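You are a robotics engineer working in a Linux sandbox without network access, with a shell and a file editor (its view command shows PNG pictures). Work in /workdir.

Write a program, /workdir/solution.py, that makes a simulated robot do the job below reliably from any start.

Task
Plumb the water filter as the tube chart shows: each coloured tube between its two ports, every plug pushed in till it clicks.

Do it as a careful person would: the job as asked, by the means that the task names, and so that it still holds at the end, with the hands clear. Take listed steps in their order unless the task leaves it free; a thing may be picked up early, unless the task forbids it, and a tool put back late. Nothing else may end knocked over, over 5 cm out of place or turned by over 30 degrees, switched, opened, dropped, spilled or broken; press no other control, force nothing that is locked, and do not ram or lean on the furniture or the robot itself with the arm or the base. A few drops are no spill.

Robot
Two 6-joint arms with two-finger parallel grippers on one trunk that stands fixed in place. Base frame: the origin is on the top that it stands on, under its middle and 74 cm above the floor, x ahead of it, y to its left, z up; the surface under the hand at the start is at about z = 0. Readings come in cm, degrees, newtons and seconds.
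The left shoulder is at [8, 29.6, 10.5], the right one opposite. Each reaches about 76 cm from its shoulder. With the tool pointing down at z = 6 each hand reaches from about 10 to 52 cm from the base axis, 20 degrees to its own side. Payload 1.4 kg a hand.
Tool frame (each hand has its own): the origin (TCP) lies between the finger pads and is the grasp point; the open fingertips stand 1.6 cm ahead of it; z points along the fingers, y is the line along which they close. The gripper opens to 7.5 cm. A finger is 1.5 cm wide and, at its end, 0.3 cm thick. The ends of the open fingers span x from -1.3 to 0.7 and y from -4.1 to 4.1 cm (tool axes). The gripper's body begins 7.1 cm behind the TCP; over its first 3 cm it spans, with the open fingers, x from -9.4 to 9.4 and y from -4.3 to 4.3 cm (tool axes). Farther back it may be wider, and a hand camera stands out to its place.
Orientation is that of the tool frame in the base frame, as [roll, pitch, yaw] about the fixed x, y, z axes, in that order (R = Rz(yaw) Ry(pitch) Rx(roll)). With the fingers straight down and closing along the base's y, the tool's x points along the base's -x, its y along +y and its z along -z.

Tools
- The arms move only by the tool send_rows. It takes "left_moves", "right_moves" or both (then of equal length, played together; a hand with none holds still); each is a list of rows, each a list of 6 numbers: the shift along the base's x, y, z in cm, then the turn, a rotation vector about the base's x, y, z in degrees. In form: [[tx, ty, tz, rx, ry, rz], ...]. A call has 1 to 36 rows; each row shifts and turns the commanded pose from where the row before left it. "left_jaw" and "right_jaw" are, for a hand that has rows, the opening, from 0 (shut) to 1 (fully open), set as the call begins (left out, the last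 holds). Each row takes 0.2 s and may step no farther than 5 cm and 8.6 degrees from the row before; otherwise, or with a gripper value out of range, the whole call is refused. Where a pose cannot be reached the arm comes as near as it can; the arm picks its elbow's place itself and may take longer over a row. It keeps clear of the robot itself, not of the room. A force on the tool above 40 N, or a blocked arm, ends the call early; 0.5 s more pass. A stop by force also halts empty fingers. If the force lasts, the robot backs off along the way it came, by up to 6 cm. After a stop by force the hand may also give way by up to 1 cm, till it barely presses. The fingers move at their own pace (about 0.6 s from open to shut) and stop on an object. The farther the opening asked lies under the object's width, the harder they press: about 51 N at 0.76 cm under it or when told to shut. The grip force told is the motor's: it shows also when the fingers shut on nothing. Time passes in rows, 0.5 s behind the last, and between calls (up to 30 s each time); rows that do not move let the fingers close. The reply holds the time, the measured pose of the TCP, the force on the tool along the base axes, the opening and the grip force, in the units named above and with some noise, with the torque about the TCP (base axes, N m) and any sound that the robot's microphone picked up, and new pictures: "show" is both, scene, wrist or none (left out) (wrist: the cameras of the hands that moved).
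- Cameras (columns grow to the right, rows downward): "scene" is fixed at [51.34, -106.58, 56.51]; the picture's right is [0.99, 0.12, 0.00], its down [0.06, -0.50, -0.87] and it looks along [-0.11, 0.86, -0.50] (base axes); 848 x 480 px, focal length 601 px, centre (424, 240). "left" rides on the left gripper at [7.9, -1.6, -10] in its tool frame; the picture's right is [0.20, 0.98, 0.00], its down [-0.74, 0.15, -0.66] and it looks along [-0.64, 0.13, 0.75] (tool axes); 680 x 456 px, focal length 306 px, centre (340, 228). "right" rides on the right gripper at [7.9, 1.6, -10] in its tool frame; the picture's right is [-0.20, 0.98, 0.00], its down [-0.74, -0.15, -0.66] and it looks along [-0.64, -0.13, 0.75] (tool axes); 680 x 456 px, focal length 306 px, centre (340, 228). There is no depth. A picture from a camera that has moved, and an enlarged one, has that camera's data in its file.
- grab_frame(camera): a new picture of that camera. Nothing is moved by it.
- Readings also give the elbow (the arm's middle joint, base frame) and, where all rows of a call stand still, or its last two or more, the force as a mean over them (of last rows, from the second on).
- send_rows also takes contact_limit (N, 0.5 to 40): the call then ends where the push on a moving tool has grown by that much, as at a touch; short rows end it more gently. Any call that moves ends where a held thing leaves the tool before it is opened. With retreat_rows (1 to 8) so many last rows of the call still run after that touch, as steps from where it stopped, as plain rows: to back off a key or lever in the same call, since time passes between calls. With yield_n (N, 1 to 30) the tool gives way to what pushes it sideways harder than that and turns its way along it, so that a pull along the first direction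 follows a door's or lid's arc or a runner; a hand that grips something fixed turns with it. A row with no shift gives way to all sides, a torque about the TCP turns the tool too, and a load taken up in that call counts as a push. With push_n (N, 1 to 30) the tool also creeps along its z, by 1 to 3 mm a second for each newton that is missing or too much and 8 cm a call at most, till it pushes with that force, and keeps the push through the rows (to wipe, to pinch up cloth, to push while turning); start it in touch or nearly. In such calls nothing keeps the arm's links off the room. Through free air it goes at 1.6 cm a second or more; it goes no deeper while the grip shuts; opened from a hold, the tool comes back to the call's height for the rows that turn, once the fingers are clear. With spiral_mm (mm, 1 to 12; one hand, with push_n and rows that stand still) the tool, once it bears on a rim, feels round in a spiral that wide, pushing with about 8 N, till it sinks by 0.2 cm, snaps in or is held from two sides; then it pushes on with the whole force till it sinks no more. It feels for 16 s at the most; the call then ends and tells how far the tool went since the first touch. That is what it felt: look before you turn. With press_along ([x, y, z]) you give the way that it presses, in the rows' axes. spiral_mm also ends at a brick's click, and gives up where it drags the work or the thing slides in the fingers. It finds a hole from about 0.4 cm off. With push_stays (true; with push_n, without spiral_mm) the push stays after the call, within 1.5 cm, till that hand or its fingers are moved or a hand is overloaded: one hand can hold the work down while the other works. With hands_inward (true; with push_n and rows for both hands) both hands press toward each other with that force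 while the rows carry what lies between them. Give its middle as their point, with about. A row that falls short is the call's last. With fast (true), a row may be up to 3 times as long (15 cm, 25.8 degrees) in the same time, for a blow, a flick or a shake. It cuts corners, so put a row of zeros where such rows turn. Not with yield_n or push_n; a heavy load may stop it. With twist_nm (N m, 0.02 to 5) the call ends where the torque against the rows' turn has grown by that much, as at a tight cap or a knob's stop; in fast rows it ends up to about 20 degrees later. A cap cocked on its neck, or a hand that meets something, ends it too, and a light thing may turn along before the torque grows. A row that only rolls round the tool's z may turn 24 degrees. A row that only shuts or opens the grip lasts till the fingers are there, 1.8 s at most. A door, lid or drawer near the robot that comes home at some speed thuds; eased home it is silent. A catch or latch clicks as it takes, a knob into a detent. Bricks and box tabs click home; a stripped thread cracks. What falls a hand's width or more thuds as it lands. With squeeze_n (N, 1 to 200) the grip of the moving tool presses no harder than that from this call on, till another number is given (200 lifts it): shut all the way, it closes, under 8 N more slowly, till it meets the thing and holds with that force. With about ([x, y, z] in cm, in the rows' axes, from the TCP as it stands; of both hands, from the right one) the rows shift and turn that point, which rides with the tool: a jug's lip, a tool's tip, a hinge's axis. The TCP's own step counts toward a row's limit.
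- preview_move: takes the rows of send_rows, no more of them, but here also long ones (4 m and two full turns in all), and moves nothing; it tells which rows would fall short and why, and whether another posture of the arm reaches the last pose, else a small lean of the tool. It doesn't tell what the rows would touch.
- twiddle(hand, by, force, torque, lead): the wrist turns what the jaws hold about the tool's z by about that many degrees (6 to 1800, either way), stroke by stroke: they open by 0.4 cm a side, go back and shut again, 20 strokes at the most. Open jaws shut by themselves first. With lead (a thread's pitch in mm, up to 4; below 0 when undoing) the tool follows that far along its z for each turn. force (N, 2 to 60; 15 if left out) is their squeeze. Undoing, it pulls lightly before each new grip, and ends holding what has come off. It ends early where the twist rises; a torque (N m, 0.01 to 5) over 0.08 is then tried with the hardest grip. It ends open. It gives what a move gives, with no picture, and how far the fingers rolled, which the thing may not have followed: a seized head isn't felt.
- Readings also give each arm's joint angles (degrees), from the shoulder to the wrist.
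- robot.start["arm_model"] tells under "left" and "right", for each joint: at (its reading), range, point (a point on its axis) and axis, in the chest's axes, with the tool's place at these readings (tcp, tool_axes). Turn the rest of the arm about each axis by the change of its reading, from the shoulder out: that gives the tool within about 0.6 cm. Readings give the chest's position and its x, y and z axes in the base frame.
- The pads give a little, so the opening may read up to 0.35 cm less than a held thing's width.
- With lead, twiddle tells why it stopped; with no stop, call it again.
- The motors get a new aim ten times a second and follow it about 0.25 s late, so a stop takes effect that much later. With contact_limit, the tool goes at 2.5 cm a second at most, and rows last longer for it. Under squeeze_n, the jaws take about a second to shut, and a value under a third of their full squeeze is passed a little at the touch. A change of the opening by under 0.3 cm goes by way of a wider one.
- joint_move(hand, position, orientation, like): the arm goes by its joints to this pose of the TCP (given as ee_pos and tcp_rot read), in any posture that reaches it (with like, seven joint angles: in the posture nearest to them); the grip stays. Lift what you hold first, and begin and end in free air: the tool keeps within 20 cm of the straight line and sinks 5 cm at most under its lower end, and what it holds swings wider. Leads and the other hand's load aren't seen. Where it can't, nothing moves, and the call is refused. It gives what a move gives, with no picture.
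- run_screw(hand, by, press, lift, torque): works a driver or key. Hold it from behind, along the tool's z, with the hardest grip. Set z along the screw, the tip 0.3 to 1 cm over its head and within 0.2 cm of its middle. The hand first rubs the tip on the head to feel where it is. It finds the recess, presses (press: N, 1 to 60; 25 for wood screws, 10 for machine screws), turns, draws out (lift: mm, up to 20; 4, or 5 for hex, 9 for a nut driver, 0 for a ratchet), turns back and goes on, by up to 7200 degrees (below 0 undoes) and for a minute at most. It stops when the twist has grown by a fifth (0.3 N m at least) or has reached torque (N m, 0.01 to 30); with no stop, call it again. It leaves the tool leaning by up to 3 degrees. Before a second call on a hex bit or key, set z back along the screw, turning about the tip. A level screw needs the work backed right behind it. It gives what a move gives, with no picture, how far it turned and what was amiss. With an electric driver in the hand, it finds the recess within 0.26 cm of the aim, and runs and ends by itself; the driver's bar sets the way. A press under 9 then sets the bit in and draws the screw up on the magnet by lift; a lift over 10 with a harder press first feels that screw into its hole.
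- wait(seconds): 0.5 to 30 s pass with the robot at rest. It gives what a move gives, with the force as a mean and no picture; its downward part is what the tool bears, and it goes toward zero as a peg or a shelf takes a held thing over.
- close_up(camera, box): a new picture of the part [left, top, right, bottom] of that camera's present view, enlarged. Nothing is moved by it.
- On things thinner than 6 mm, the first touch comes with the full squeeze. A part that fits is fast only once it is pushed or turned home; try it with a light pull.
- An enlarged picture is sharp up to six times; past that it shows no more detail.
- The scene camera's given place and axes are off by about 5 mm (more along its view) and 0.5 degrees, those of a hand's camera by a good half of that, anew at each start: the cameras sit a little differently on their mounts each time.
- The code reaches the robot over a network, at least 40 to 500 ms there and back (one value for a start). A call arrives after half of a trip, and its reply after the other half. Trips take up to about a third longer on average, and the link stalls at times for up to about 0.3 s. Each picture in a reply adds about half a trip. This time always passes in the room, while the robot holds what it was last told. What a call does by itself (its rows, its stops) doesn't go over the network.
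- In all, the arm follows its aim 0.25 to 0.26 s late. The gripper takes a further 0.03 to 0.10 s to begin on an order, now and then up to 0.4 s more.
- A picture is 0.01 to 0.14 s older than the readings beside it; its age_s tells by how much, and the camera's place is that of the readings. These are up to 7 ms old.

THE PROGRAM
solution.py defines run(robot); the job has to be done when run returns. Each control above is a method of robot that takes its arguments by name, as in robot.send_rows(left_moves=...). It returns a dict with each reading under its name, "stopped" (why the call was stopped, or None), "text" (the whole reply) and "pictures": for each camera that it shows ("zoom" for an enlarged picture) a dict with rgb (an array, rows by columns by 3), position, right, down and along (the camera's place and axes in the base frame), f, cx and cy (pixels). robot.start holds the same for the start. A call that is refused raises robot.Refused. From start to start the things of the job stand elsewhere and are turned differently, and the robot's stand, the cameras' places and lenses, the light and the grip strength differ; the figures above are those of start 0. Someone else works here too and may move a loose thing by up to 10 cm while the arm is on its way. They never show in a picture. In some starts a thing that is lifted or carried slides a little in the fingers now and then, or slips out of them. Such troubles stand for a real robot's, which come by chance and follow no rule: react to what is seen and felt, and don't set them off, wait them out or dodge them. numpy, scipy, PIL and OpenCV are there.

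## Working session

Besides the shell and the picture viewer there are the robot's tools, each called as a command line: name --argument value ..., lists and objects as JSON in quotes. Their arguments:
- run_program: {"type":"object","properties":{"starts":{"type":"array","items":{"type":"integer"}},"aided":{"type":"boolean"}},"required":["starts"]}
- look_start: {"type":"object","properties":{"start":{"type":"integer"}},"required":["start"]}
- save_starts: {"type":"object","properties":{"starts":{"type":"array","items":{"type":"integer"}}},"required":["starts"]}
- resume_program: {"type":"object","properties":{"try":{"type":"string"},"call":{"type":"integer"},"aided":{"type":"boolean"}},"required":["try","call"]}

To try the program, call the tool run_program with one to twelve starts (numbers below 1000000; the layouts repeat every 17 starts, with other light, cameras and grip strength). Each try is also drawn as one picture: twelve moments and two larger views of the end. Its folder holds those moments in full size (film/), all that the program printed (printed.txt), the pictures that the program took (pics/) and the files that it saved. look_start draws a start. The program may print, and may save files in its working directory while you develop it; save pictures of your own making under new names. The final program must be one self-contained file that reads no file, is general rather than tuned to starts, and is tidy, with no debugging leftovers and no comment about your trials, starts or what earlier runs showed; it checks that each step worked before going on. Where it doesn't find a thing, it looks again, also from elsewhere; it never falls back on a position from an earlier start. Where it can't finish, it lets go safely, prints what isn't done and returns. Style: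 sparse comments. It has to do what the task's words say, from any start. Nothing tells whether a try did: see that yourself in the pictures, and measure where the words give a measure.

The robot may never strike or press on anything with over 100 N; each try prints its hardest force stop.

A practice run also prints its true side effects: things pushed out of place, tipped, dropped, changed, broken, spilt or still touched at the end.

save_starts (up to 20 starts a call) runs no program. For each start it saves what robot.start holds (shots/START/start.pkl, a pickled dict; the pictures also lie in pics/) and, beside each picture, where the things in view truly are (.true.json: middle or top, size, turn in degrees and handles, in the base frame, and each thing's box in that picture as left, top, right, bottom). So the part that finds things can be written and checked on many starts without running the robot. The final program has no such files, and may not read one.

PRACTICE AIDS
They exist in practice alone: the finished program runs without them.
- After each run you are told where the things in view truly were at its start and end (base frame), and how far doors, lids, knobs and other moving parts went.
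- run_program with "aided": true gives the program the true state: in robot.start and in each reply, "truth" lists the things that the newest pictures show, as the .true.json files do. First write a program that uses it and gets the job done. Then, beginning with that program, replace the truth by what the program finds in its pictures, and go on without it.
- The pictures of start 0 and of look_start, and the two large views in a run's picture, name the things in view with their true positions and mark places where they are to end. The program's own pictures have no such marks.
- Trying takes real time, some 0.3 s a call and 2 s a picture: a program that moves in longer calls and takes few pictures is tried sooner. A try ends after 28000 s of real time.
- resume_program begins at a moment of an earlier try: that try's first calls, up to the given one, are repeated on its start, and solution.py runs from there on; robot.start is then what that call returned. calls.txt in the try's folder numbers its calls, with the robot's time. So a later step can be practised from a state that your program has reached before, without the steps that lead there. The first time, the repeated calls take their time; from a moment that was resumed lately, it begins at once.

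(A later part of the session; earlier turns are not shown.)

```bash
cd /workdir; cat parts/p1_geometry.py parts/p2_calibration.py
```

```text
"""Plumbs the water filter as its tube chart shows.

The right arm calibrates itself on the filter's ports. For each tube it then picks one plug
at a slant (turning the tube on the table first if need be), pushes it into its port, and
takes the other plug, which hangs beside it, to the second port. Units: cm, degrees, newtons.
"""
import copy

import cv2
import numpy as np
from scipy import ndimage
from scipy.optimize import least_squares
from scipy.sparse.csgraph import dijkstra
from scipy.spatial import ConvexHull
from scipy.spatial.transform import Rotation

UP = np.array([0., 0., 1.])

# The arms
SHOULDER = {'left': np.array([6., 30., 10.5]), 'right': np.array([6., -30., 10.5])}
UPPER, FORE, FORE_ANGLE = 26.4, np.hypot(24.5, 6.0), np.degrees(np.arctan2(6.0, 24.5))
WRIST, TOOL_X, TOOL_Z = 7.4, 4.4, 16.63
Q_LOW = np.array([-140., -70, 24, -88, 2, -118])
Q_HIGH = np.array([140., 118, 175, 88, 178, 118])
STIFFNESS = np.array([80., 80, 80, 10, 10, 10])  # N m per radian
JAW = 7.5
PARKED = np.array([-5., -22, 88, 85, 90, 0])

# The filter, in its own frame: origin under its middle, x away from the labels' reader
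PORT_TOP = 6.1
PORTS = {
    'FEED': (-5.02, 17.73), 'SEDIMENT OUT': (-8.5, 11.16), 'CARBON OUT': (-8.5, 4.16),
    'PUMP OUT': (-8.5, -2.84), 'WASTE': (-8.5, -8.93), 'PURE': (-8.5, -12.73),
    'TAP': (-3.5, -17.43), 'DRAIN': (8.5, -17.43), 'MEMBRANE IN': (8.5, -10.83),
    'PUMP IN': (8.5, -2.84), 'CARBON IN': (8.5, 4.16), 'SEDIMENT IN': (8.5, 11.16)}
PORT_NAMES = list(PORTS)
PORT_XYZ = np.array([(*PORTS[name], PORT_TOP) for name in PORT_NAMES])
BOARD_HALF = np.array([12.5, 20.5, 0.5])
CARTRIDGES = np.array([11.16, 4.16, -2.84, -10.83])
CARTRIDGE_HEIGHT, CARTRIDGE_RADIUS, CARTRIDGE_HALF, PORT_RADIUS = 3.3, 2.5, 6.5, 1.05

# A plug is given by the middle of its body and its axis toward the stem
PLUG_RADIUS, PLUG_FRONT, PLUG_TIP, PLUG_REAR = 0.75, 1.15, 2.65, -1.95
TUBE_RADIUS, U_WIDTH = 0.32, 5.2
BESIDE, ON_CREST, LOW = 4.3, 8.5, 7.5  # where the free plug of a half plugged tube rests: aside, and heights

# The chart, in its own frame: origin under the middle of its lower edge
CHART_HALF, CHART_HEIGHT, CHART_LEAN = 21.2, 30.2, 29.0


def unit(v):
    v = np.asarray(v, float)
    return v / np.maximum(np.linalg.norm(v, axis=-1, keepdims=True), 1e-12)


def norm(v):
    return np.linalg.norm(v, axis=-1)


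def heading(degrees):
    a = np.radians(degrees)
    return np.stack([np.cos(a), np.sin(a), np.zeros_like(a)], -1)


def azimuth(v):
    return np.degrees(np.arctan2(v[..., 1], v[..., 0]))


def angle(a, b):
    return np.degrees(np.arccos(np.clip((unit(a) * unit(b)).sum(-1), -1, 1)))


def wrap(degrees):
    return (degrees + 180) % 360 - 180


def turn(v):
    """Rotation matrices for rotation vectors."""
    v = np.asarray(v, float)
    return Rotation.from_rotvec(np.radians(v.reshape(-1, 3))).as_matrix().reshape(v.shape + (3,))


def turn_vector(R):
    return np.degrees(Rotation.from_matrix(R).as_rotvec())


def turn_onto(a, b):
    return turn(unit(np.cross(a, b)) * angle(a, b)[..., None])


def pose(R, p):
    R, p = np.asarray(R, float), np.asarray(p, float)
    T = np.zeros(np.broadcast_shapes(R.shape[:-2], p.shape[:-1]) + (4, 4))
    T[..., :3, :3], T[..., :3, 3], T[..., 3, 3] = R, p, 1
    return T


def nudge(v):
    return pose(turn(v[3:]), v[:3])


def flat_pose(x, y, yaw):
    return pose(turn([0, 0, yaw]), [x, y, 0])


def shifted(T, d):
    return pose(T[..., :3, :3], T[..., :3, 3] + d)


def inverse(T):
    R = np.swapaxes(T[..., :3, :3], -1, -2)
    return pose(R, -(R @ T[..., :3, 3:])[..., 0])


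def apply(T, points):
    """Points (k, 3) or one point, moved by one pose or by each of many."""
    points = np.asarray(points, float)
    moved = points @ np.swapaxes(T[..., :3, :3], -1, -2)
    return moved + (T[..., None, :3, 3] if T.ndim > 2 and points.ndim > 1 else T[..., :3, 3])


def grid(*axes):
    return [g.ravel() for g in np.meshgrid(*axes, indexing='ij')]


def in_parts(function, values, size=250):
    return np.concatenate([function(part) for part in np.array_split(values, 1 + len(values) // size)])


def links(hand, q):
    """Shoulder, elbow, forearm root, wrist and wrist centre, and the tool's pose."""
    q = np.radians(np.asarray(q, float))
    out = heading(np.degrees(q[..., 0]))
    side = np.cross(UP, out)

    def ray(a):
        return np.sin(a)[..., None] * out + np.cos(a)[..., None] * UP

    bend, pitch = q[..., 1] + q[..., 2], q[..., 1] + q[..., 2] + q[..., 3]
    shoulder = SHOULDER[hand] + 2 * out
    elbow = shoulder + UPPER * ray(q[..., 1])
    root = elbow + 6 * ray(bend - np.pi / 2)
    wrist = root + 24.5 * ray(bend)
    centre = wrist + WRIST * ray(pitch)
    s, c = np.sin(q[..., 4:5]), np.cos(q[..., 4:5])
    z = s * ray(pitch) + c * side
    x = np.cos(q[..., 5:6]) * ray(pitch + np.pi / 2) + np.sin(q[..., 5:6]) * (s * side - c * ray(pitch))
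    T = pose(np.stack([x, np.cross(z, x), z], -1), centre + TOOL_X * x + TOOL_Z * z)
    return (shoulder, elbow, root, wrist, centre, ray(pitch - np.pi / 2)), T


def forward(hand, q):
    return links(hand, q)[1]


def joints(hand, T):
    """Joint angles (elbow up, signs as on the right arm) for tool poses; nan where out of reach."""
    x, z = T[..., :3, 0], T[..., :3, 2]
    w = T[..., :3, 3] - TOOL_X * x - TOOL_Z * z - SHOULDER[hand]
    q1 = np.arctan2(w[..., 1], w[..., 0])
    c, s = np.cos(q1), np.sin(q1)
    z_out, z_side = c * z[..., 0] + s * z[..., 1], c * z[..., 1] - s * z[..., 0]
    x_out, x_side = c * x[..., 0] + s * x[..., 1], c * x[..., 1] - s * x[..., 0]
    pitch = np.arctan2(z_out, z[..., 2]) % (2 * np.pi)
    lean = np.arcsin(np.clip(z_side, -1, 1))
    along = np.sin(pitch) * x_out + np.cos(pitch) * x[..., 2]
    roll = np.arctan2(x_side * np.cos(lean) - along * np.sin(lean),
                      np.cos(pitch) * x_out - np.sin(pitch) * x[..., 2])
    r = np.hypot(w[..., 0], w[..., 1]) - 2 - WRIST * np.sin(pitch)
    h = w[..., 2] - WRIST * np.cos(pitch)
    with np.errstate(invalid='ignore'):
        bend = np.arccos((r * r + h * h - UPPER ** 2 - FORE ** 2) / (2 * UPPER * FORE))
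    q2 = np.arctan2(r, h) - np.arctan2(FORE * np.sin(bend), UPPER + FORE * np.cos(bend))
    q3 = bend + np.radians(FORE_ANGLE)
    return np.degrees(np.stack([q1, q2, q3, pitch - q2 - q3, np.pi / 2 - lean, roll], -1))


def sprung(q, point, wrench):
    """The right arm's aims at which its joints' springs bear a force and a torque (N cm) at a point of the tool."""
    here, moved = forward('right', q)[..., None, :, :], forward('right', q[..., None, :] + 0.01 * np.eye(6))
    twist = moved[..., :3, :3] @ np.swapaxes(here[..., :3, :3], -1, -2)
    motion = np.concatenate([apply(moved, point) - apply(here, point), twist[..., [2, 0, 1], [1, 2, 0]]], -1)
    return q - np.degrees(motion @ wrench / np.radians(1) / STIFFNESS)


def joint_room(q):
    return np.nan_to_num(np.minimum(q - Q_LOW, Q_HIGH - q), nan=-99).min(-1)


def tool_axes(axis, closing, theta):
    """The tool's axes when a plug along `axis` lies theta degrees from its z toward its x."""
    y = unit(closing - (closing * axis).sum(-1, keepdims=True) * axis)
    t = np.radians(theta)[..., None]
    z = np.cos(t) * axis - np.sin(t) * np.cross(y, axis)
    return np.stack([np.cross(y, z), np.broadcast_to(y, z.shape), z], -1)


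class View:
    """A picture, with the pose of its camera."""

    def __init__(self, picture, camera, q=None, gap=None):
        self.rgb = picture['rgb']
        self.f, self.centre = picture['f'], np.array([picture['cx'], picture['cy']])
        self.size = np.array(self.rgb.shape[1::-1])
        self.camera, self.q, self.gap = camera, q, gap
        self.hidden = np.zeros(self.rgb.shape[:2], np.uint8)
        self.depth = None  # how far off the known things are that each pixel shows

    def project(self, points, camera=None):
        local = apply(inverse(self.camera if camera is None else camera), points)
        return self.centre + self.f * local[..., :2] / np.maximum(local[..., 2:], 1e-2)

    def ray(self, uv):
        d = (np.asarray(uv, float) - self.centre) / self.f
        return unit(np.concatenate([d, np.ones_like(d[..., :1])], -1) @ self.camera[:3, :3].T)

    def sample(self, image, uv, outside=np.nan):
        """Values of an image of this view at the pixels uv (rows, columns, 2)."""
        uv = np.clip(uv, -1e4, 1e4).astype(np.float32) - 0.5
        return cv2.remap(image, uv[..., 0], uv[..., 1], cv2.INTER_LINEAR, borderValue=(outside,) * 4)

    def sample_at(self, image, points):
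        """The like at points in space; nan where they lie behind a known thing."""
        uv = self.project(points)
        values = self.sample(image, uv)
        if self.depth is not None:
            values[self.sample(self.depth, uv, 999) < norm(points - self.camera[:3, 3])] = np.nan
        return values

    def sees(self, points):
        uv = np.floor(np.clip(self.project(points), -1e4, 1e4)).astype(int)
        inside = ((uv >= 1) & (uv < self.size - 1)).all(-1)
        uv = np.clip(uv, 0, self.size - 1)
        return inside & (self.hidden[uv[..., 1], uv[..., 0]] == 0)

    def hide(self, points, pad=0):
        """Marks the convex hull of these points as out of sight."""
        local = apply(inverse(self.camera), points)
        if (local[:, 2] > 1).sum() > 2:
            hull = cv2.convexHull(np.clip(self.project(points[local[:, 2] > 1]), -2e4, 2e4).astype(np.int32))
            cv2.fillConvexPoly(self.hidden, hull, 1)
            if pad >= 1:
                cv2.polylines(self.hidden, [hull], True, 1, int(2 * pad))

    def on_level(self, uv, height):
        ray, eye = self.ray(uv), self.camera[:3, 3]
        return eye + ray * (height - eye[2]) / ray[..., 2:]

    def pixels(self):
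        """The picture in floats, nan where it is hidden."""
        image = self.rgb.astype(np.float32)
        image[self.hidden > 0] = np.nan
        return image


def disc(inner, outer, step):
    n = int(1 / step) + 1
    r = np.hypot(*np.mgrid[-n:n + 1, -n:n + 1]) * step
    k = np.clip((outer - r) / step + 0.5, 0, 1) * (np.clip((r - inner) / step + 0.5, 0, 1) if inner else 1)
    return (k / k.sum()).astype(np.float32)


def port_likeness(grey, step):
    """How much each place of a top view looks like a dark hole in an even collar; and the contrast."""
    known, grey = np.isfinite(grey).astype(np.float32), np.nan_to_num(grey)

    def stats(kernel):
        mean = cv2.filter2D(grey, -1, kernel)
        return mean, np.sqrt(np.maximum(cv2.filter2D(grey * grey, -1, kernel) - mean ** 2, 0))

    collar, collar_spread = stats(disc(0.42, 0.8, step))
    contrast = collar - cv2.filter2D(grey, -1, disc(0, 0.3, step))
    score = contrast / (collar_spread + 0.5 * stats(disc(0, 0.22, step))[1] + 0.06 * collar + 1)
    return score * (cv2.filter2D(known, -1, disc(0, 0.8, step)) > 0.999), contrast


def port_candidates(view, frame, half):
    step = 0.08
    x, y = np.meshgrid(np.arange(-half[0], half[0], step), np.arange(-half[1], half[1], step), indexing='ij')
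    points = apply(frame, np.stack([x, y, np.full_like(x, PORT_TOP)], -1))
    score = port_likeness(view.sample(view.pixels().mean(2), view.project(points)), step)[0]
    peaks = np.argwhere((score == cv2.dilate(score, np.ones((13, 13)))) & (score > 1.0))
    peaks = peaks[np.argsort(-score[tuple(peaks.T)])[:24]]
    return points[tuple(peaks.T)], score[tuple(peaks.T)]


def locate_ports(view, ports, reach):
    """Indices and pixels of the ports that are seen within `reach` of where they should be."""
    step, grey = 0.025, view.pixels().mean(2)
    m = int(reach / step)
    n = m + 42
    x, y = np.mgrid[-n:n + 1, -n:n + 1] * step
    found, pixels = [], []
    for i in np.flatnonzero(view.sees(ports)):
        if angle(view.camera[:3, 3] - ports[i], UP) > 62:
            continue
        patch = view.sample(grey, view.project(ports[i] + np.stack([x, y, 0 * x], -1)))
        score, contrast = (a[n - m:n + m + 1, n - m:n + m + 1] for a in port_likeness(patch, step))
        if score.max() < 1.2:
            continue
        a, b = np.unravel_index((contrast * (score > 0.6 * score.max())).argmax(), score.shape)
        if 0 < a < 2 * m and 0 < b < 2 * m:
            offset = [peak_offset(contrast[a - 1:a + 2, b]) + a - m, peak_offset(contrast[a, b - 1:b + 2]) + b - m, 0]
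            found.append(i)
            pixels.append(view.project(ports[i] + step * np.array(offset)))
    return np.array(found, int), np.array(pixels).reshape(-1, 2)


def peak_offset(three):
    a, b, c = three
    return np.clip(0.5 * (a - c) / np.minimum(a - 2 * b + c, -1e-9), -1, 1)


def resect(view, points, pixels, shift, tilt):
    """The camera pose that shows points at pixels, near the view's own; and each point's error."""
    weight = 0.2 / np.repeat([shift, tilt], 3)

    def errors(v):
        return np.r_[(view.project(points, view.camera @ nudge(v)) - pixels).ravel() * 306 / view.f, v * weight]

    fit = least_squares(errors, np.zeros(6), loss='soft_l1', f_scale=0.5)
    return view.camera @ nudge(fit.x), norm(fit.fun[:-6].reshape(-1, 2))


def find_board(view, near=None):
    """The filter's pose as this view shows it, with the ports seen and their pixels; or None."""
    frame, half = (flat_pose(38, -22, 0), (34, 40)) if near is None else (near, (24, 32))
    points, score = port_candidates(view, frame, half)
    if len(points) < 4:
        return None
    seen, model = points[:, 0] + 1j * points[:, 1], PORT_XYZ[:, 0] + 1j * PORT_XYZ[:, 1]
    a, b, i, j = grid(*map(np.arange, (len(seen), len(seen), 12, 12)))
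    a, b, i, j = (k[(a < b) & (i != j) & (b < 12)] for k in (a, b, i, j))
    scale = (seen[a] - seen[b]) / (model[i] - model[j])
    keep = (abs(abs(scale) - 1) < 0.15) & (scale.real > 0) & (abs(model[i] - model[j]) > 6)
    scale, origin = scale[keep], (seen[a] - scale * model[i])[keep]
    miss = abs((origin[:, None] + scale[:, None] * model)[:, :, None] - seen)
    votes = (np.clip(1 - miss / 1.5, 0, 1) * np.minimum(score, 2.5)).max(2).sum(1)
    best, read = None, view.camera
    for k in np.argsort(-votes)[:40:4]:
        board = flat_pose(origin[k].real, origin[k].imag, np.degrees(np.angle(scale[k])))
        ports, matched = apply(board, PORT_XYZ), miss[k].min(1) < 1.3
        if matched.sum() < 4:
            continue
        view.camera = resect(view, ports[matched], view.project(points[miss[k].argmin(1)[matched]]), 2, 5)[0]
        found, pixels = locate_ports(view, ports, 0.3)
        if len(found) >= 4:
            error = resect(view, ports[found], pixels, 2, 5)[1]
            good = error < 0.6
            if best is None or good.sum() > len(best[1]):
                best = board, found[good], pixels[good]
        view.camera = read
    return best


def match_board(view, board, empty, reach):
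    """The filter's pose, near a guess, that fits the empty ports in a view; and how many of them agree."""
    found, pixels = locate_ports(view, apply(board, PORT_XYZ[empty]), reach)
    if not len(found):
        return board, 0
    seen = view.on_level(pixels, PORT_TOP)

    def errors(v):
        return np.r_[(apply(board @ flat_pose(*v), PORT_XYZ[empty[found]]) - seen).ravel(), 0.02 * v[2]]

    fit = least_squares(errors, np.zeros(3), loss='soft_l1', f_scale=0.1)
    return board @ flat_pose(*fit.x), (norm(fit.fun[:-1].reshape(-1, 3)) < 0.25).sum()


class Calibration:
    """Where one arm's tool and camera truly are for a reading, and where the filter is.

    The unknowns: the tilt and height of the arm's foot, the joints' offsets, the camera's
    mount, the joints' sag under the arm's weight, and the filter's place on the table.
    """
    SPREAD = np.r_[0.8, 0.8, 0.3, [0.8] * 3, [2.5] * 3, [0.35] * 3, [0.3] * 3, 0.06, 0.1, 0.5, 0.5, 30, 30, 30]
    USUAL = np.r_[np.zeros(15), 0.03, 0.08, 0.4, 0.4, 0, 0, 0]
    SHAKE = np.repeat([0.06, 0.15], 3)

    def __init__(self, hand, mount):
        self.hand, self.given_mount = hand, mount
        self.values, self.sightings = self.USUAL.copy(), []

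    @property
    def board(self):
        return flat_pose(*self.values[19:])

    @board.setter
    def board(self, T):
        self.values[19:] = T[0, 3], T[1, 3], azimuth(T[:3, 0])

    @property
    def mount(self):
        return self.given_mount @ nudge(self.values[9:15])

    def foot(self, v):
        R = turn([v[0], v[1], 0])
        return pose(R, SHOULDER[self.hand] - R @ SHOULDER[self.hand] + v[2] * UP)

    def bias(self, q, v):
        (shoulder, elbow, _, wrist, centre, outward), T = links(self.hand, q)
        side = np.cross(UP, heading(q[..., 0]))
        hand = centre + 5 * T[..., :3, 2]

        def lever(point, pivot, axis):
            return -0.1 * (np.cross(point - pivot, UP) * axis).sum(-1)

        load = np.stack([1.7 * lever(elbow, shoulder, side) + lever(wrist, shoulder, side) + 1.2 * lever(hand, shoulder, side),
                         lever(wrist, elbow, side) + 1.2 * lever(hand, elbow, side),
                         1.2 * lever(hand, wrist, side), 1.2 * lever(hand, centre, -outward)], -1)
        none = np.zeros_like(load[..., :1])
        return v[3:9] + np.concatenate([none, load * v[15:19], none], -1)

    def tool(self, q, v=None):
        v = self.values if v is None else v
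        return self.foot(v) @ forward(self.hand, q + self.bias(q, v))

    def reading(self, T):
        """The joint readings at which the tool truly has the pose T."""
        q = joints(self.hand, inverse(self.foot(self.values)) @ T)
        return q - self.bias(q, self.values)

    def note(self, view, found, pixels):
        ports = apply(self.board, PORT_XYZ[found])
        here = view.project(ports)
        J = np.stack([(view.project(ports, view.camera @ nudge(d)) - here).ravel() for d in np.diag(self.SHAKE)], 1)
        noise = 0.15 * np.sqrt(view.f / 306)
        whiten = np.linalg.inv(np.linalg.cholesky(J @ J.T + noise ** 2 * np.eye(len(J))))
        self.sightings.append((view.q, PORT_XYZ[found], (pixels - view.centre) / view.f, whiten * view.f))

    def fit(self):
        q = np.array([s[0] for s in self.sightings])

        def errors(v):
            seen_from = inverse(self.tool(q, v) @ self.given_mount @ nudge(v[9:15])) @ flat_pose(*v[19:])
            out = [((v - self.USUAL) / self.SPREAD)[:19]]
            for T, (_, ports, slopes, whiten) in zip(seen_from, self.sightings):
                local = apply(T, ports)
                out.append(whiten @ (local[:, :2] / local[:, 2:] - slopes).ravel())
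            return np.concatenate(out)

        self.values = least_squares(errors, self.values, loss='soft_l1', f_scale=3, x_scale=self.SPREAD,
                                    max_nfev=40).x


def calibrate(cal, views):
    """Fits a calibration to the ports in the first views; tells whether enough of them were seen."""
    boards = sorted(((find_board(view), view) for view in views), key=lambda item: -len(item[0][1]) if item[0] else 0)
    if not boards[0][0] or len(boards[0][0][1]) < 6:
        return False
    board, cal.sightings = boards[0][0][0], []
    cal.board = board
    for seen, view in boards:
        if seen and len(seen[1]) >= 5 and norm(seen[0][:3, 3] - board[:3, 3]) < 6:
            cal.note(view, *seen[1:])
    for reach in (0.8, 0.4, None):
        cal.fit()
        for view in views:
            view.camera = cal.tool(view.q) @ cal.mount
        if reach:
            sightings = [(view, *locate_ports(view, apply(cal.board, PORT_XYZ), reach)) for view in views]
            sightings = [sighting for sighting in sightings if len(sighting[1]) >= 2]
            if len(sightings) < 4:
                return False
            cal.sightings = []
            for sighting in sightings:
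                cal.note(*sighting)
    return True


def reading_pose(reply, hand):
    return pose(Rotation.from_euler('xyz', reply[hand + '_tcp_rot'], degrees=True).as_matrix(), reply[hand + '_ee_pos'])


def camera_pose(picture):
    axes = np.stack([picture['right'], picture['down'], picture['along']], 1)
    return pose(Rotation.from_matrix(axes).as_matrix(), picture['position'])
```

```bash
cd /workdir; cat parts/p3_room.py parts/p4_arm.py
```

```text
def finger_spheres(gap):
    """Spheres (x, y, z, radius, margin) that fill the two fingers, in the tool's axes."""
    spots = [(0.15, 1.25, 0.35), (0.35, 0.4, 0.4), (-0.8, 0.45, 0.4), (0.25, -0.7, 0.5), (-1.3, -0.7, 0.5)]
    spots += [(x, -2.0, 0.7) for x in (0.05, -1.1, -2.1)] + [(x, -3.7, 1.0) for x in (-0.2, -1.8, -3.4)]
    spots += [(x, -5.8, 1.3) for x in (-0.5, -2.5, -4.4, -6.2, -8.0)]
    return np.array([(x, side * (gap / 2 + r - 0.1), z, r, 0.4 * r - 0.14) for x, z, r in spots for side in (-1, 1)])


HAND = np.array([(x, y, -8.4, 1.6, 0.4) for x in (-0.6, -3.1, -5.5, -7.9) for y in (-3, -1, 1, 3)]
                + [(-8.8, y, -7.7, 0.7, 0.4) for y in np.linspace(-3.8, 3.8, 7)]
                + [(-8.6, y, -5.3, 0.7, 0.4) for y in np.linspace(-3, 3, 6)]
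                + [(-4.4, 0, z, 3.2, 0.5) for z in (-11, -13.8, -16.6)]
                + [(x, 0.8, -12, 0.7, 0.2) for x in (0.5, 2, 3.5, 5, 6.5)] + [(8.6, 1.6, -11, 1.7, 0.2)])
MARKS = np.array([(0, 0, 1), (8.6, 1.6, -11), (-9, 0, -6)])  # the fingertips, the camera and the heel


def body_spheres(hand, q, tool, gap):
    """Centres, radii and margins of spheres that fill the hand and the arm."""
    (shoulder, elbow, root, wrist, centre, outward), _ = links(hand, q)
    fixed = np.concatenate([finger_spheres(gap), HAND])
    arm = [centre - 6.4 * outward, centre - 3.2 * outward, (wrist + centre) / 2 - 4 * outward, elbow, root]
    arm += [wrist + k * (root - wrist) for k in (0, 0.2, 0.4, 0.6, 0.8)]
    arm += [elbow + k * (shoulder - elbow) for k in (0.2, 0.4)]
    return (np.concatenate([apply(tool, fixed[:, :3]), np.stack(arm, -2)], -2),
            np.r_[fixed[:, 3], [3.3] * len(arm)], np.r_[fixed[:, 4], [0.8] * len(arm)])


def own_room(q, centres, radii):
    """How far the right hand keeps from its own upper arm and foot, and the wrist from the first joint's axis."""
    shoulder, elbow, _, _, wrist, _ = links('right', q)[0]
    hand, upper = centres[:, :-9], (elbow - shoulder)[:, None]
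    t = np.clip(((hand - shoulder[:, None]) * upper).sum(-1) / UPPER ** 2, 0, 1)
    room = np.minimum(norm(hand - shoulder[:, None] - t[..., None] * upper) - 3.5,
                      np.maximum(norm(hand[..., :2] - SHOULDER['right'][:2]) - 5.5, hand[..., 2] - 14)) - radii[:-9]
    return np.minimum(room.min(1), ((wrist - shoulder) * heading(q[:, 0])).sum(1) - 2)


def rod_distance(points, parts):
    """Each point's distance from the nearest rod."""
    points, parts = np.asarray(points, np.float32), np.asarray(parts, np.float32)
    a, d = parts[:, :3], parts[:, 3:6] - parts[:, :3]
    length = np.maximum((d * d).sum(1), 1e-6)
    along = points @ d.T - (a * d).sum(1)
    t = np.clip(along / length, 0, 1)
    square = (points * points).sum(1)[:, None] - 2 * points @ a.T + (a * a).sum(1) + t * (t * length - 2 * along)
    return (np.sqrt(np.maximum(square, 0)) - parts[:, 6]).min(1)


def cylinder_distance(radial, axial):
    return np.hypot(np.maximum(radial, 0), np.maximum(axial, 0)) + np.minimum(np.maximum(radial, axial), 0)


def rods(line, radius):
    """A polyline as rows of (start, end, radius)."""
    line = np.asarray(line, float)
    return np.c_[line[:-1], line[1:], np.broadcast_to(radius, len(line) - 1)]


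class Room:
    """What the right arm has to keep clear of."""

    def __init__(self, cal, parked):
        self.cal, self.chart = cal, None
        centres, radii, _ = body_spheres('left', parked, forward('left', parked), 0)
        keep = radii > 1.5
        self.robot = np.concatenate([
            np.c_[centres, centres, radii + 1][keep][12:], rods([(0, 0, 0), (0, 0, 4)], 9),
            rods([(0, 0, 8), (-18, 0, 70)], 6.5), rods([(6, 30, 0), (6, 30, 22)], 6),
            *[rods([(x, y - 8.5, -1), (x, y + 8.5, -1)], 2.6) for x in (4, 7.5) for y in (-30, 30)]])
        self.tubes, self.plugged, self.table = {}, set(), None
        self.mishaps = []  # poses of the tool at which something went wrong

    def across(self, bearing):
        """Directions that are given from the filter's x."""
        return heading(bearing + azimuth(self.cal.board[:3, 0]))

    def filter_rods(self):
        board = self.cal.board
        parts = [rods(apply(board, [(x, y, 0), (x, y, PORT_TOP - 1.1)]), 1.15) for x, y in PORTS.values()]
        parts += [rods(apply(board, [(-4.9, y, CARTRIDGE_HEIGHT), (4.9, y, CARTRIDGE_HEIGHT)]), 2.4) for y in CARTRIDGES]
        parts += [rods(apply(board, PORT_XYZ[k] + [[0, 0, 0], [0, 0, 2.2]]), 0.85) for k in self.plugged]
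        return np.concatenate(parts)

    def span_table(self):
        """Takes the table to reach at least as far as the things that stand and lie on it."""
        corners = [apply(self.cal.board, np.stack(grid([-12.5, 12.5], [-20.5, 20.5], [0]), 1)),
                   apply(self.chart, np.stack(grid([0, 10], [-CHART_HALF, CHART_HALF], [0]), 1)),
                   [(2, -40, 0), (2, 40, 0), (-4, 0, 0)], *[v[:, :3] for v in self.tubes.values()]]
        self.table = ConvexHull(np.concatenate(corners)[:, :2]).equations

    def overhang(self, points):
        return (points[..., :2] @ self.table[:, :2].T + self.table[:, 2]).max(-1)

    def firm_distance(self, points, table=True):
        """How far each point is from the nearest firm thing."""
        flat = points.reshape(-1, 3)
        local = apply(inverse(self.cal.board), flat)
        x, y, z = local.T
        ports = np.hypot(x[:, None] - PORT_XYZ[:, 0], y[:, None] - PORT_XYZ[:, 1])
        crest = np.hypot(abs(y[:, None] - CARTRIDGES).min(1), z - CARTRIDGE_HEIGHT)
        out = np.min([rod_distance(flat, self.robot), (abs(local) - BOARD_HALF).max(1), z + 99 * (not table),
                      cylinder_distance(crest - CARTRIDGE_RADIUS, abs(x) - CARTRIDGE_HALF),
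                      cylinder_distance(ports.min(1) - PORT_RADIUS, z - PORT_TOP),
                      cylinder_distance(ports[:, list(self.plugged)].min(1, initial=99) - PLUG_RADIUS, z - PORT_TOP - 3)], 0)
        if self.chart is not None:
            x, y, z = apply(inverse(self.chart), flat).T
            lean = np.radians(CHART_LEAN)
            face = z * np.sin(lean) - x * np.cos(lean)
            top = z - CHART_HEIGHT * np.cos(lean)
            out = np.minimum(out, np.maximum(np.maximum(face, top), abs(y) - CHART_HALF) - 0.5)
            out = np.minimum(out, 14 - x)
        return out.reshape(points.shape[:-1])

    def tube_distance(self, points, ignore=()):
        parts = [v for name, v in self.tubes.items() if name not in ignore]
        if not parts:
            return np.full(points.shape[:-1], 99.0)
        return rod_distance(points.reshape(-1, 3), np.concatenate(parts)).reshape(points.shape[:-1])

    def distance(self, points, ignore=()):
        """How far each point is from all that stands or lies on the table."""
        return np.minimum(self.firm_distance(points, False), self.tube_distance(points, ignore))

    def clearances(self, q, gap, ignore=(), load=None):
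        """The least room, beyond the margins, to firm things and to tubes in each of the postures q."""
        q = np.atleast_2d(q)
        out = np.full((len(q), 2), -9.0)
        valid = np.isfinite(q).all(1)
        for part in np.array_split(np.flatnonzero(valid), 1 + valid.sum() // 20) if valid.any() else ():
            tool = self.cal.tool(q[part])
            centres, radii, margins = body_spheres('right', q[part], tool, gap)
            out[part, 0] = np.minimum((self.firm_distance(centres) - radii - margins).min(1), own_room(q[part], centres, radii))
            out[part, 1] = (self.tube_distance(centres, ignore) - radii - margins).min(1)
            if load is not None:
                out[part, 1] = np.minimum(out[part, 1], self.distance(load(tool), ignore).min(1) - 1)
        return out

    def clearance(self, q, gap, ignore=(), load=None):
        return self.clearances(q, gap, ignore, load).min(1)

    def waypoints(self, ends, count, height):
        """Postures over the two ends of a way, and others scattered between and above them."""
        up, back = grid([5., 11, 18], [0., 7])
        tools = self.cal.tool(ends)[:, None]
        raised = self.cal.reading(shifted(tools, up[:, None] * UP - back[:, None] * tools[..., :3, 2] * [1, 1, 0]))
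        rng = np.random.default_rng(count)
        mix = np.clip(rng.choice([0, 0.5, 1], (count, 1)) + rng.normal(0, 0.25, (count, 6)), 0, 1)
        scatter = rng.normal([0, -14, -8, 0, 0, 0], [12, 15, 15, 15, 15, 15], (count, 6)) * rng.uniform(0.6, 1.5, (count, 1))
        scatter += height * rng.uniform([0, 0, 0, 0, 0, -1], 1, (count, 6)) * [0, -15, -50, 40, 0, 60]
        nodes = np.clip(np.r_[raised.reshape(-1, 6), ends[0] + mix * (ends[1] - ends[0]) + scatter], Q_LOW + 5, Q_HIGH - 5)
        return nodes[np.isfinite(nodes).all(1)]

    def route(self, start, goal, gap, load=None):
        """Postures from start to goal, joined by free straight lines in the joints; or None.

        Where there is no other way, a tube may be brushed near the two ends.
        """
        ends = np.array([start, goal])
        least, places = self.clearance(ends, gap, (), load) - 0.3, apply(self.cal.tool(ends), MARKS)

        def free(q):
            away = norm(apply(self.cal.tool(q), MARKS)[:, None] - places).max(2)
            firm, soft = self.clearances(q, gap, (), load).T
            wanted = np.minimum(margin, (least + 0.1 * margin * np.maximum(away - 3, 0)).min(1))
            return np.minimum(firm, soft + brush * (away.min(1) < 22)) >= wanted

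        def obstacle(a, b):
            line = joint_line(a, b, 2.5)
            for q in (line[k::4] for k in (2, 0, 1, 3) if k < len(line)):
                blocked = q[~free(q)]
                if len(blocked):
                    return blocked[len(blocked) // 2]
            return None

        for margin, count, height, brush in ((2.0, 140, 0, 0), (1.6, 200, 0.8, 0), (1.0, 300, 0.3, 1.5), (0.8, 360, 1, 4)):
            if obstacle(start, goal) is None:
                return ends
            nodes = self.waypoints(ends, count, height)
            way = shortest_way(np.r_[ends, nodes[free(nodes)]], obstacle, count)
            if way is not None:
                return way
        return None


def shortest_way(nodes, obstacle, tries):
    """From the first posture to the second by way of the others.

    Only the steps that are wanted get tested; those that pass near an obstacle met before are put off.
    """
    weights, tested = np.array([1.3, 1.5, 1.5, 1, 1, 1]), set()
    steps = (nodes - nodes[:, None]) * weights
    cost, square = norm(steps) + 12, (steps ** 2).sum(2) + 1e-9
    for _ in range(tries):
        length, before = dijkstra(cost, indices=1, return_predecessors=True)
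        if np.isinf(length[0]):
            break
        way = [0]
        while way[-1] != 1:
            way.append(before[way[-1]])
        for a, b in zip(way, way[1:]):
            q = None if (a, b) in tested else obstacle(nodes[a], nodes[b])
            if q is not None:
                toward = (q - nodes) * weights
                along = np.einsum('abk,ak->ab', steps, toward)
                t = np.clip(along / square, 0, 1)
                miss = (toward ** 2).sum(1)[:, None] + t * (t * square - 2 * along)
                cost += 20 * np.exp(-miss / 25 ** 2)
                cost[a, b] = cost[b, a] = np.inf
                break
            tested.add((a, b))
        else:
            return nodes[way]
    return None


def joint_line(a, b, step):
    return np.linspace(a, b, 2 + int(abs(b - a).max() / step))


class Setback(Exception):
    """A step didn't work out."""


class Arm:
    """Moves the right arm by true poses and takes its pictures."""

    def __init__(self, robot):
        self.robot, self.state = robot, robot.start
        self.cal = Calibration('right', inverse(reading_pose(self.state, 'right'))
                               @ camera_pose(self.state['pictures']['right']))
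        self.room = Room(self.cal, PARKED)
        self.clicks, self.aim = 0, None

    def posture(self, hand='right'):
        return joints(hand, reading_pose(self.state, hand))

    @property
    def tool(self):
        return self.cal.tool(self.posture())

    @property
    def gap(self):
        return self.state['right_grip_width']

    @property
    def force(self):
        return self.state.get('right_mean force', self.state['right_wrist_force'])

    def send(self, poses, hand='right', start=None, rest=2, gap=None, **options):
        """Goes through these poses, given as they would be read; tells whether it was stopped."""
        poses = [reading_pose(self.state, hand) if start is None else start, *poses]
        rows = []
        for a, b in zip(poses, poses[1:]):
            step = np.r_[b[:3, 3] - a[:3, 3], turn_vector(b[:3, :3] @ a[:3, :3].T)]
            parts = 1 + int(max(norm(step[:3]) / 4.9, norm(step[3:]) / 8.5))
            rows += [(step / parts).tolist()] * parts
        rows += [[0.0] * 6] * rest
        if gap is not None:
            options[hand + '_jaw'] = gap / JAW
        for k in range(0, len(rows), 36):
            self.state = self.robot.send_rows(**{hand + '_moves': rows[k:k + 36]}, **options)
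            self.clicks += any(line.startswith('heard') and 'snap' in line for line in self.state['text'].splitlines())
            if self.state['stopped'] or 'out of reach' in self.state['text']:
                break
        return bool(self.state['stopped'])

    def follow(self, postures, hand='right', **options):
        poses = []
        for a, b in zip(postures, postures[1:]):
            T = forward(hand, np.linspace(a, b, 21))
            length = 20 * max(norm(np.diff(T[:, :3, 3], axis=0)).max() / 4.6,
                              norm(turn_vector(T[1:, :3, :3] @ np.swapaxes(T[:-1, :3, :3], 1, 2))).max() / 8.0)
            n = int(length) + 4
            speed = np.minimum(np.minimum(np.arange(1, n + 1), np.arange(n, 0, -1)), 3)
            poses.append(forward(hand, a + (np.cumsum(speed) / speed.sum())[:, None] * (b - a)))
        return self.send(np.concatenate(poses), hand, **options)

    def travel(self, goal, gap=None, load=None):
        """Goes to a posture on a free way."""
        width = self.gap if gap is None else max(gap, self.gap)
        for _ in range(2):
            way = self.room.route(self.posture(), goal, width, load)
            if way is None:
                raise Setback('no free way')
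            if self.follow(way, gap=gap):
                raise Setback('the arm was stopped on its way')
            if norm(apply(self.tool, MARKS) - apply(self.cal.tool(goal), MARKS)).max() < 4:
                return
        raise Setback('the arm fell short')

    def slide(self, *goals, step=1.5, **options):
        """Goes straight through true poses."""
        lines = [pose_line(a, b, step)[1:] for a, b in zip((self.tool, *goals), goals)]
        q = self.cal.reading(np.concatenate(lines))
        if joint_room(q).min() < -4:
            raise Setback('a pose is out of reach')
        if self.send(forward('right', q), **options):
            raise Setback('the hand was stopped')

    def settle(self, goal, point=(0, 0, 0), tries=4):
        """Works off what the soft joints leave over at a point of the tool."""
        for _ in range(tries):
            if norm((apply(self.tool, point) - apply(goal, point)) * [1, 1, 0.5]) < 0.1 or self.force[2] > 6:
                break
            self.slide(goal)

    def press(self, point, *stages):
        """Goes through stages (pose, downward push, rows), bearing with a point of the tool on a firm thing.

        The force comes from the joints' springs. Each call goes on from the aim of the one before;
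        a first stage of no rows sets that aim.
        """
        aims = [self.aim]
        for T, force, rows in stages:
            aim = sprung(self.cal.reading(T), point, np.array([0, 0, force, 0, 0, 0]))
            aims = aims + list(np.linspace(aims[-1], aim, rows + 1)[1:]) if rows else [aim]
        self.aim, aims = aims[-1], forward('right', np.array(aims))
        if self.send(aims[1:], start=aims[0]):
            raise Setback('the hand was stopped at a port')
        if 'out of reach' in self.state['text']:
            self.aim = sprung(self.posture(), np.zeros(3), np.r_[self.force, 100 * np.array(self.state['right_torque'])])

    def sink(self):
        """Lowers the hand straight down as far as it has room."""
        poses = shifted(self.tool, -np.arange(1, self.tool[2, 3])[:, None] * UP)
        q = self.cal.reading(poses)
        free = np.cumprod((self.room.clearance(q, self.gap) > 0.3) & (joint_room(q) > 0)).sum()
        if free:
            self.send(forward('right', q[1:free:2]), contact_limit=8)

    def back_off(self):
        """Takes a short step to where the hand has room."""
        here = self.tool
        steps = np.array([back * here[:3, k] + up * UP for k in (0, 2) for back in (0, -3, -6) for up in (0, 3, 6)]
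                         + [back * unit(here[:3, 2] * [1, 1, 0]) + up * UP for back in (-4, -8) for up in (1, 4)])
        q = self.cal.reading(shifted(here, np.linspace(0.25, 1, 4)[:, None] * steps[:, None]))
        room = self.room.clearance(q.reshape(-1, 6), self.gap).reshape(-1, 4)
        rating = np.minimum(room[:, -1], 2) + np.minimum(room, 0).mean(1) - 0.05 * norm(steps)
        best = np.where(joint_room(q).min(1) > -2, rating, -99).argmax()
        if best:
            self.send(forward('right', q[best]))

    def grip(self, gap, **options):
        self.send([], rest=3, gap=gap, **options)
        return self.gap

    def view(self, picture):
        q = joints('right', camera_pose(picture) @ inverse(self.cal.given_mount))
        view = View(picture, self.cal.tool(q) @ self.cal.mount, q, self.gap)
        hide_fingers(view, self.cal.tool(q))
        return view

    def look(self):
        return self.view(self.robot.grab_frame(camera='right')['pictures']['right'])

    def close_up(self, point, half):
        """An enlarged picture of what lies within `half` of a point."""
        lens = self.robot.start['pictures']['right']
        view = View(lens, self.tool @ self.cal.mount)
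        rows = np.clip(half * view.f / norm(point - view.camera[:3, 3]), view.size[1] / 12, view.size[1] / 2)
        reach = rows * view.size / view.size[1]
        middle = np.clip(view.project(point), reach, view.size - reach)
        box = [int(round(k)) for k in np.r_[middle - reach, middle + reach]]
        return self.view(self.robot.close_up(camera='right', box=box)['pictures']['zoom'])


def pose_line(a, b, step):
    shift, twist = b[:3, 3] - a[:3, 3], turn_vector(b[:3, :3] @ a[:3, :3].T)
    t = np.linspace(0, 1, 2 + int(max(norm(shift), norm(twist) / 3) / step))[:, None]
    return pose(turn(t * twist) @ a[:3, :3], a[:3, 3] + t * shift)


def hide_fingers(view, tool):
    half = view.gap / 2
    edge = [(0.55, 1.6, 0.25), (-0.3, 1.6, 0.25), (-1.3, 0.5, 0.45), (0.75, 0, 0.55)]
    root = [(0.75, -1.5, 1.1), (-2.3, -1.5, 1.1)]
    base = [(0.75, -5, 2.7), (0.75, -6.2, 2.8), (-9.2, -4.8, 2.7), (-9.2, -6.2, 2.8)]
    for side in (-1, 1):
        for outline in (edge + root, root + base):
            view.hide(apply(tool, [(x, side * (half + t * k), z) for x, z, t in outline for k in (0, 1)]), view.f / 200)
    wide = max(4.5, half + 2.9)
    view.hide(apply(tool, np.stack(grid([0.9, -9.2], [-wide, wide], [-6.0, -9.5]), 1)), view.f / 100)
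```

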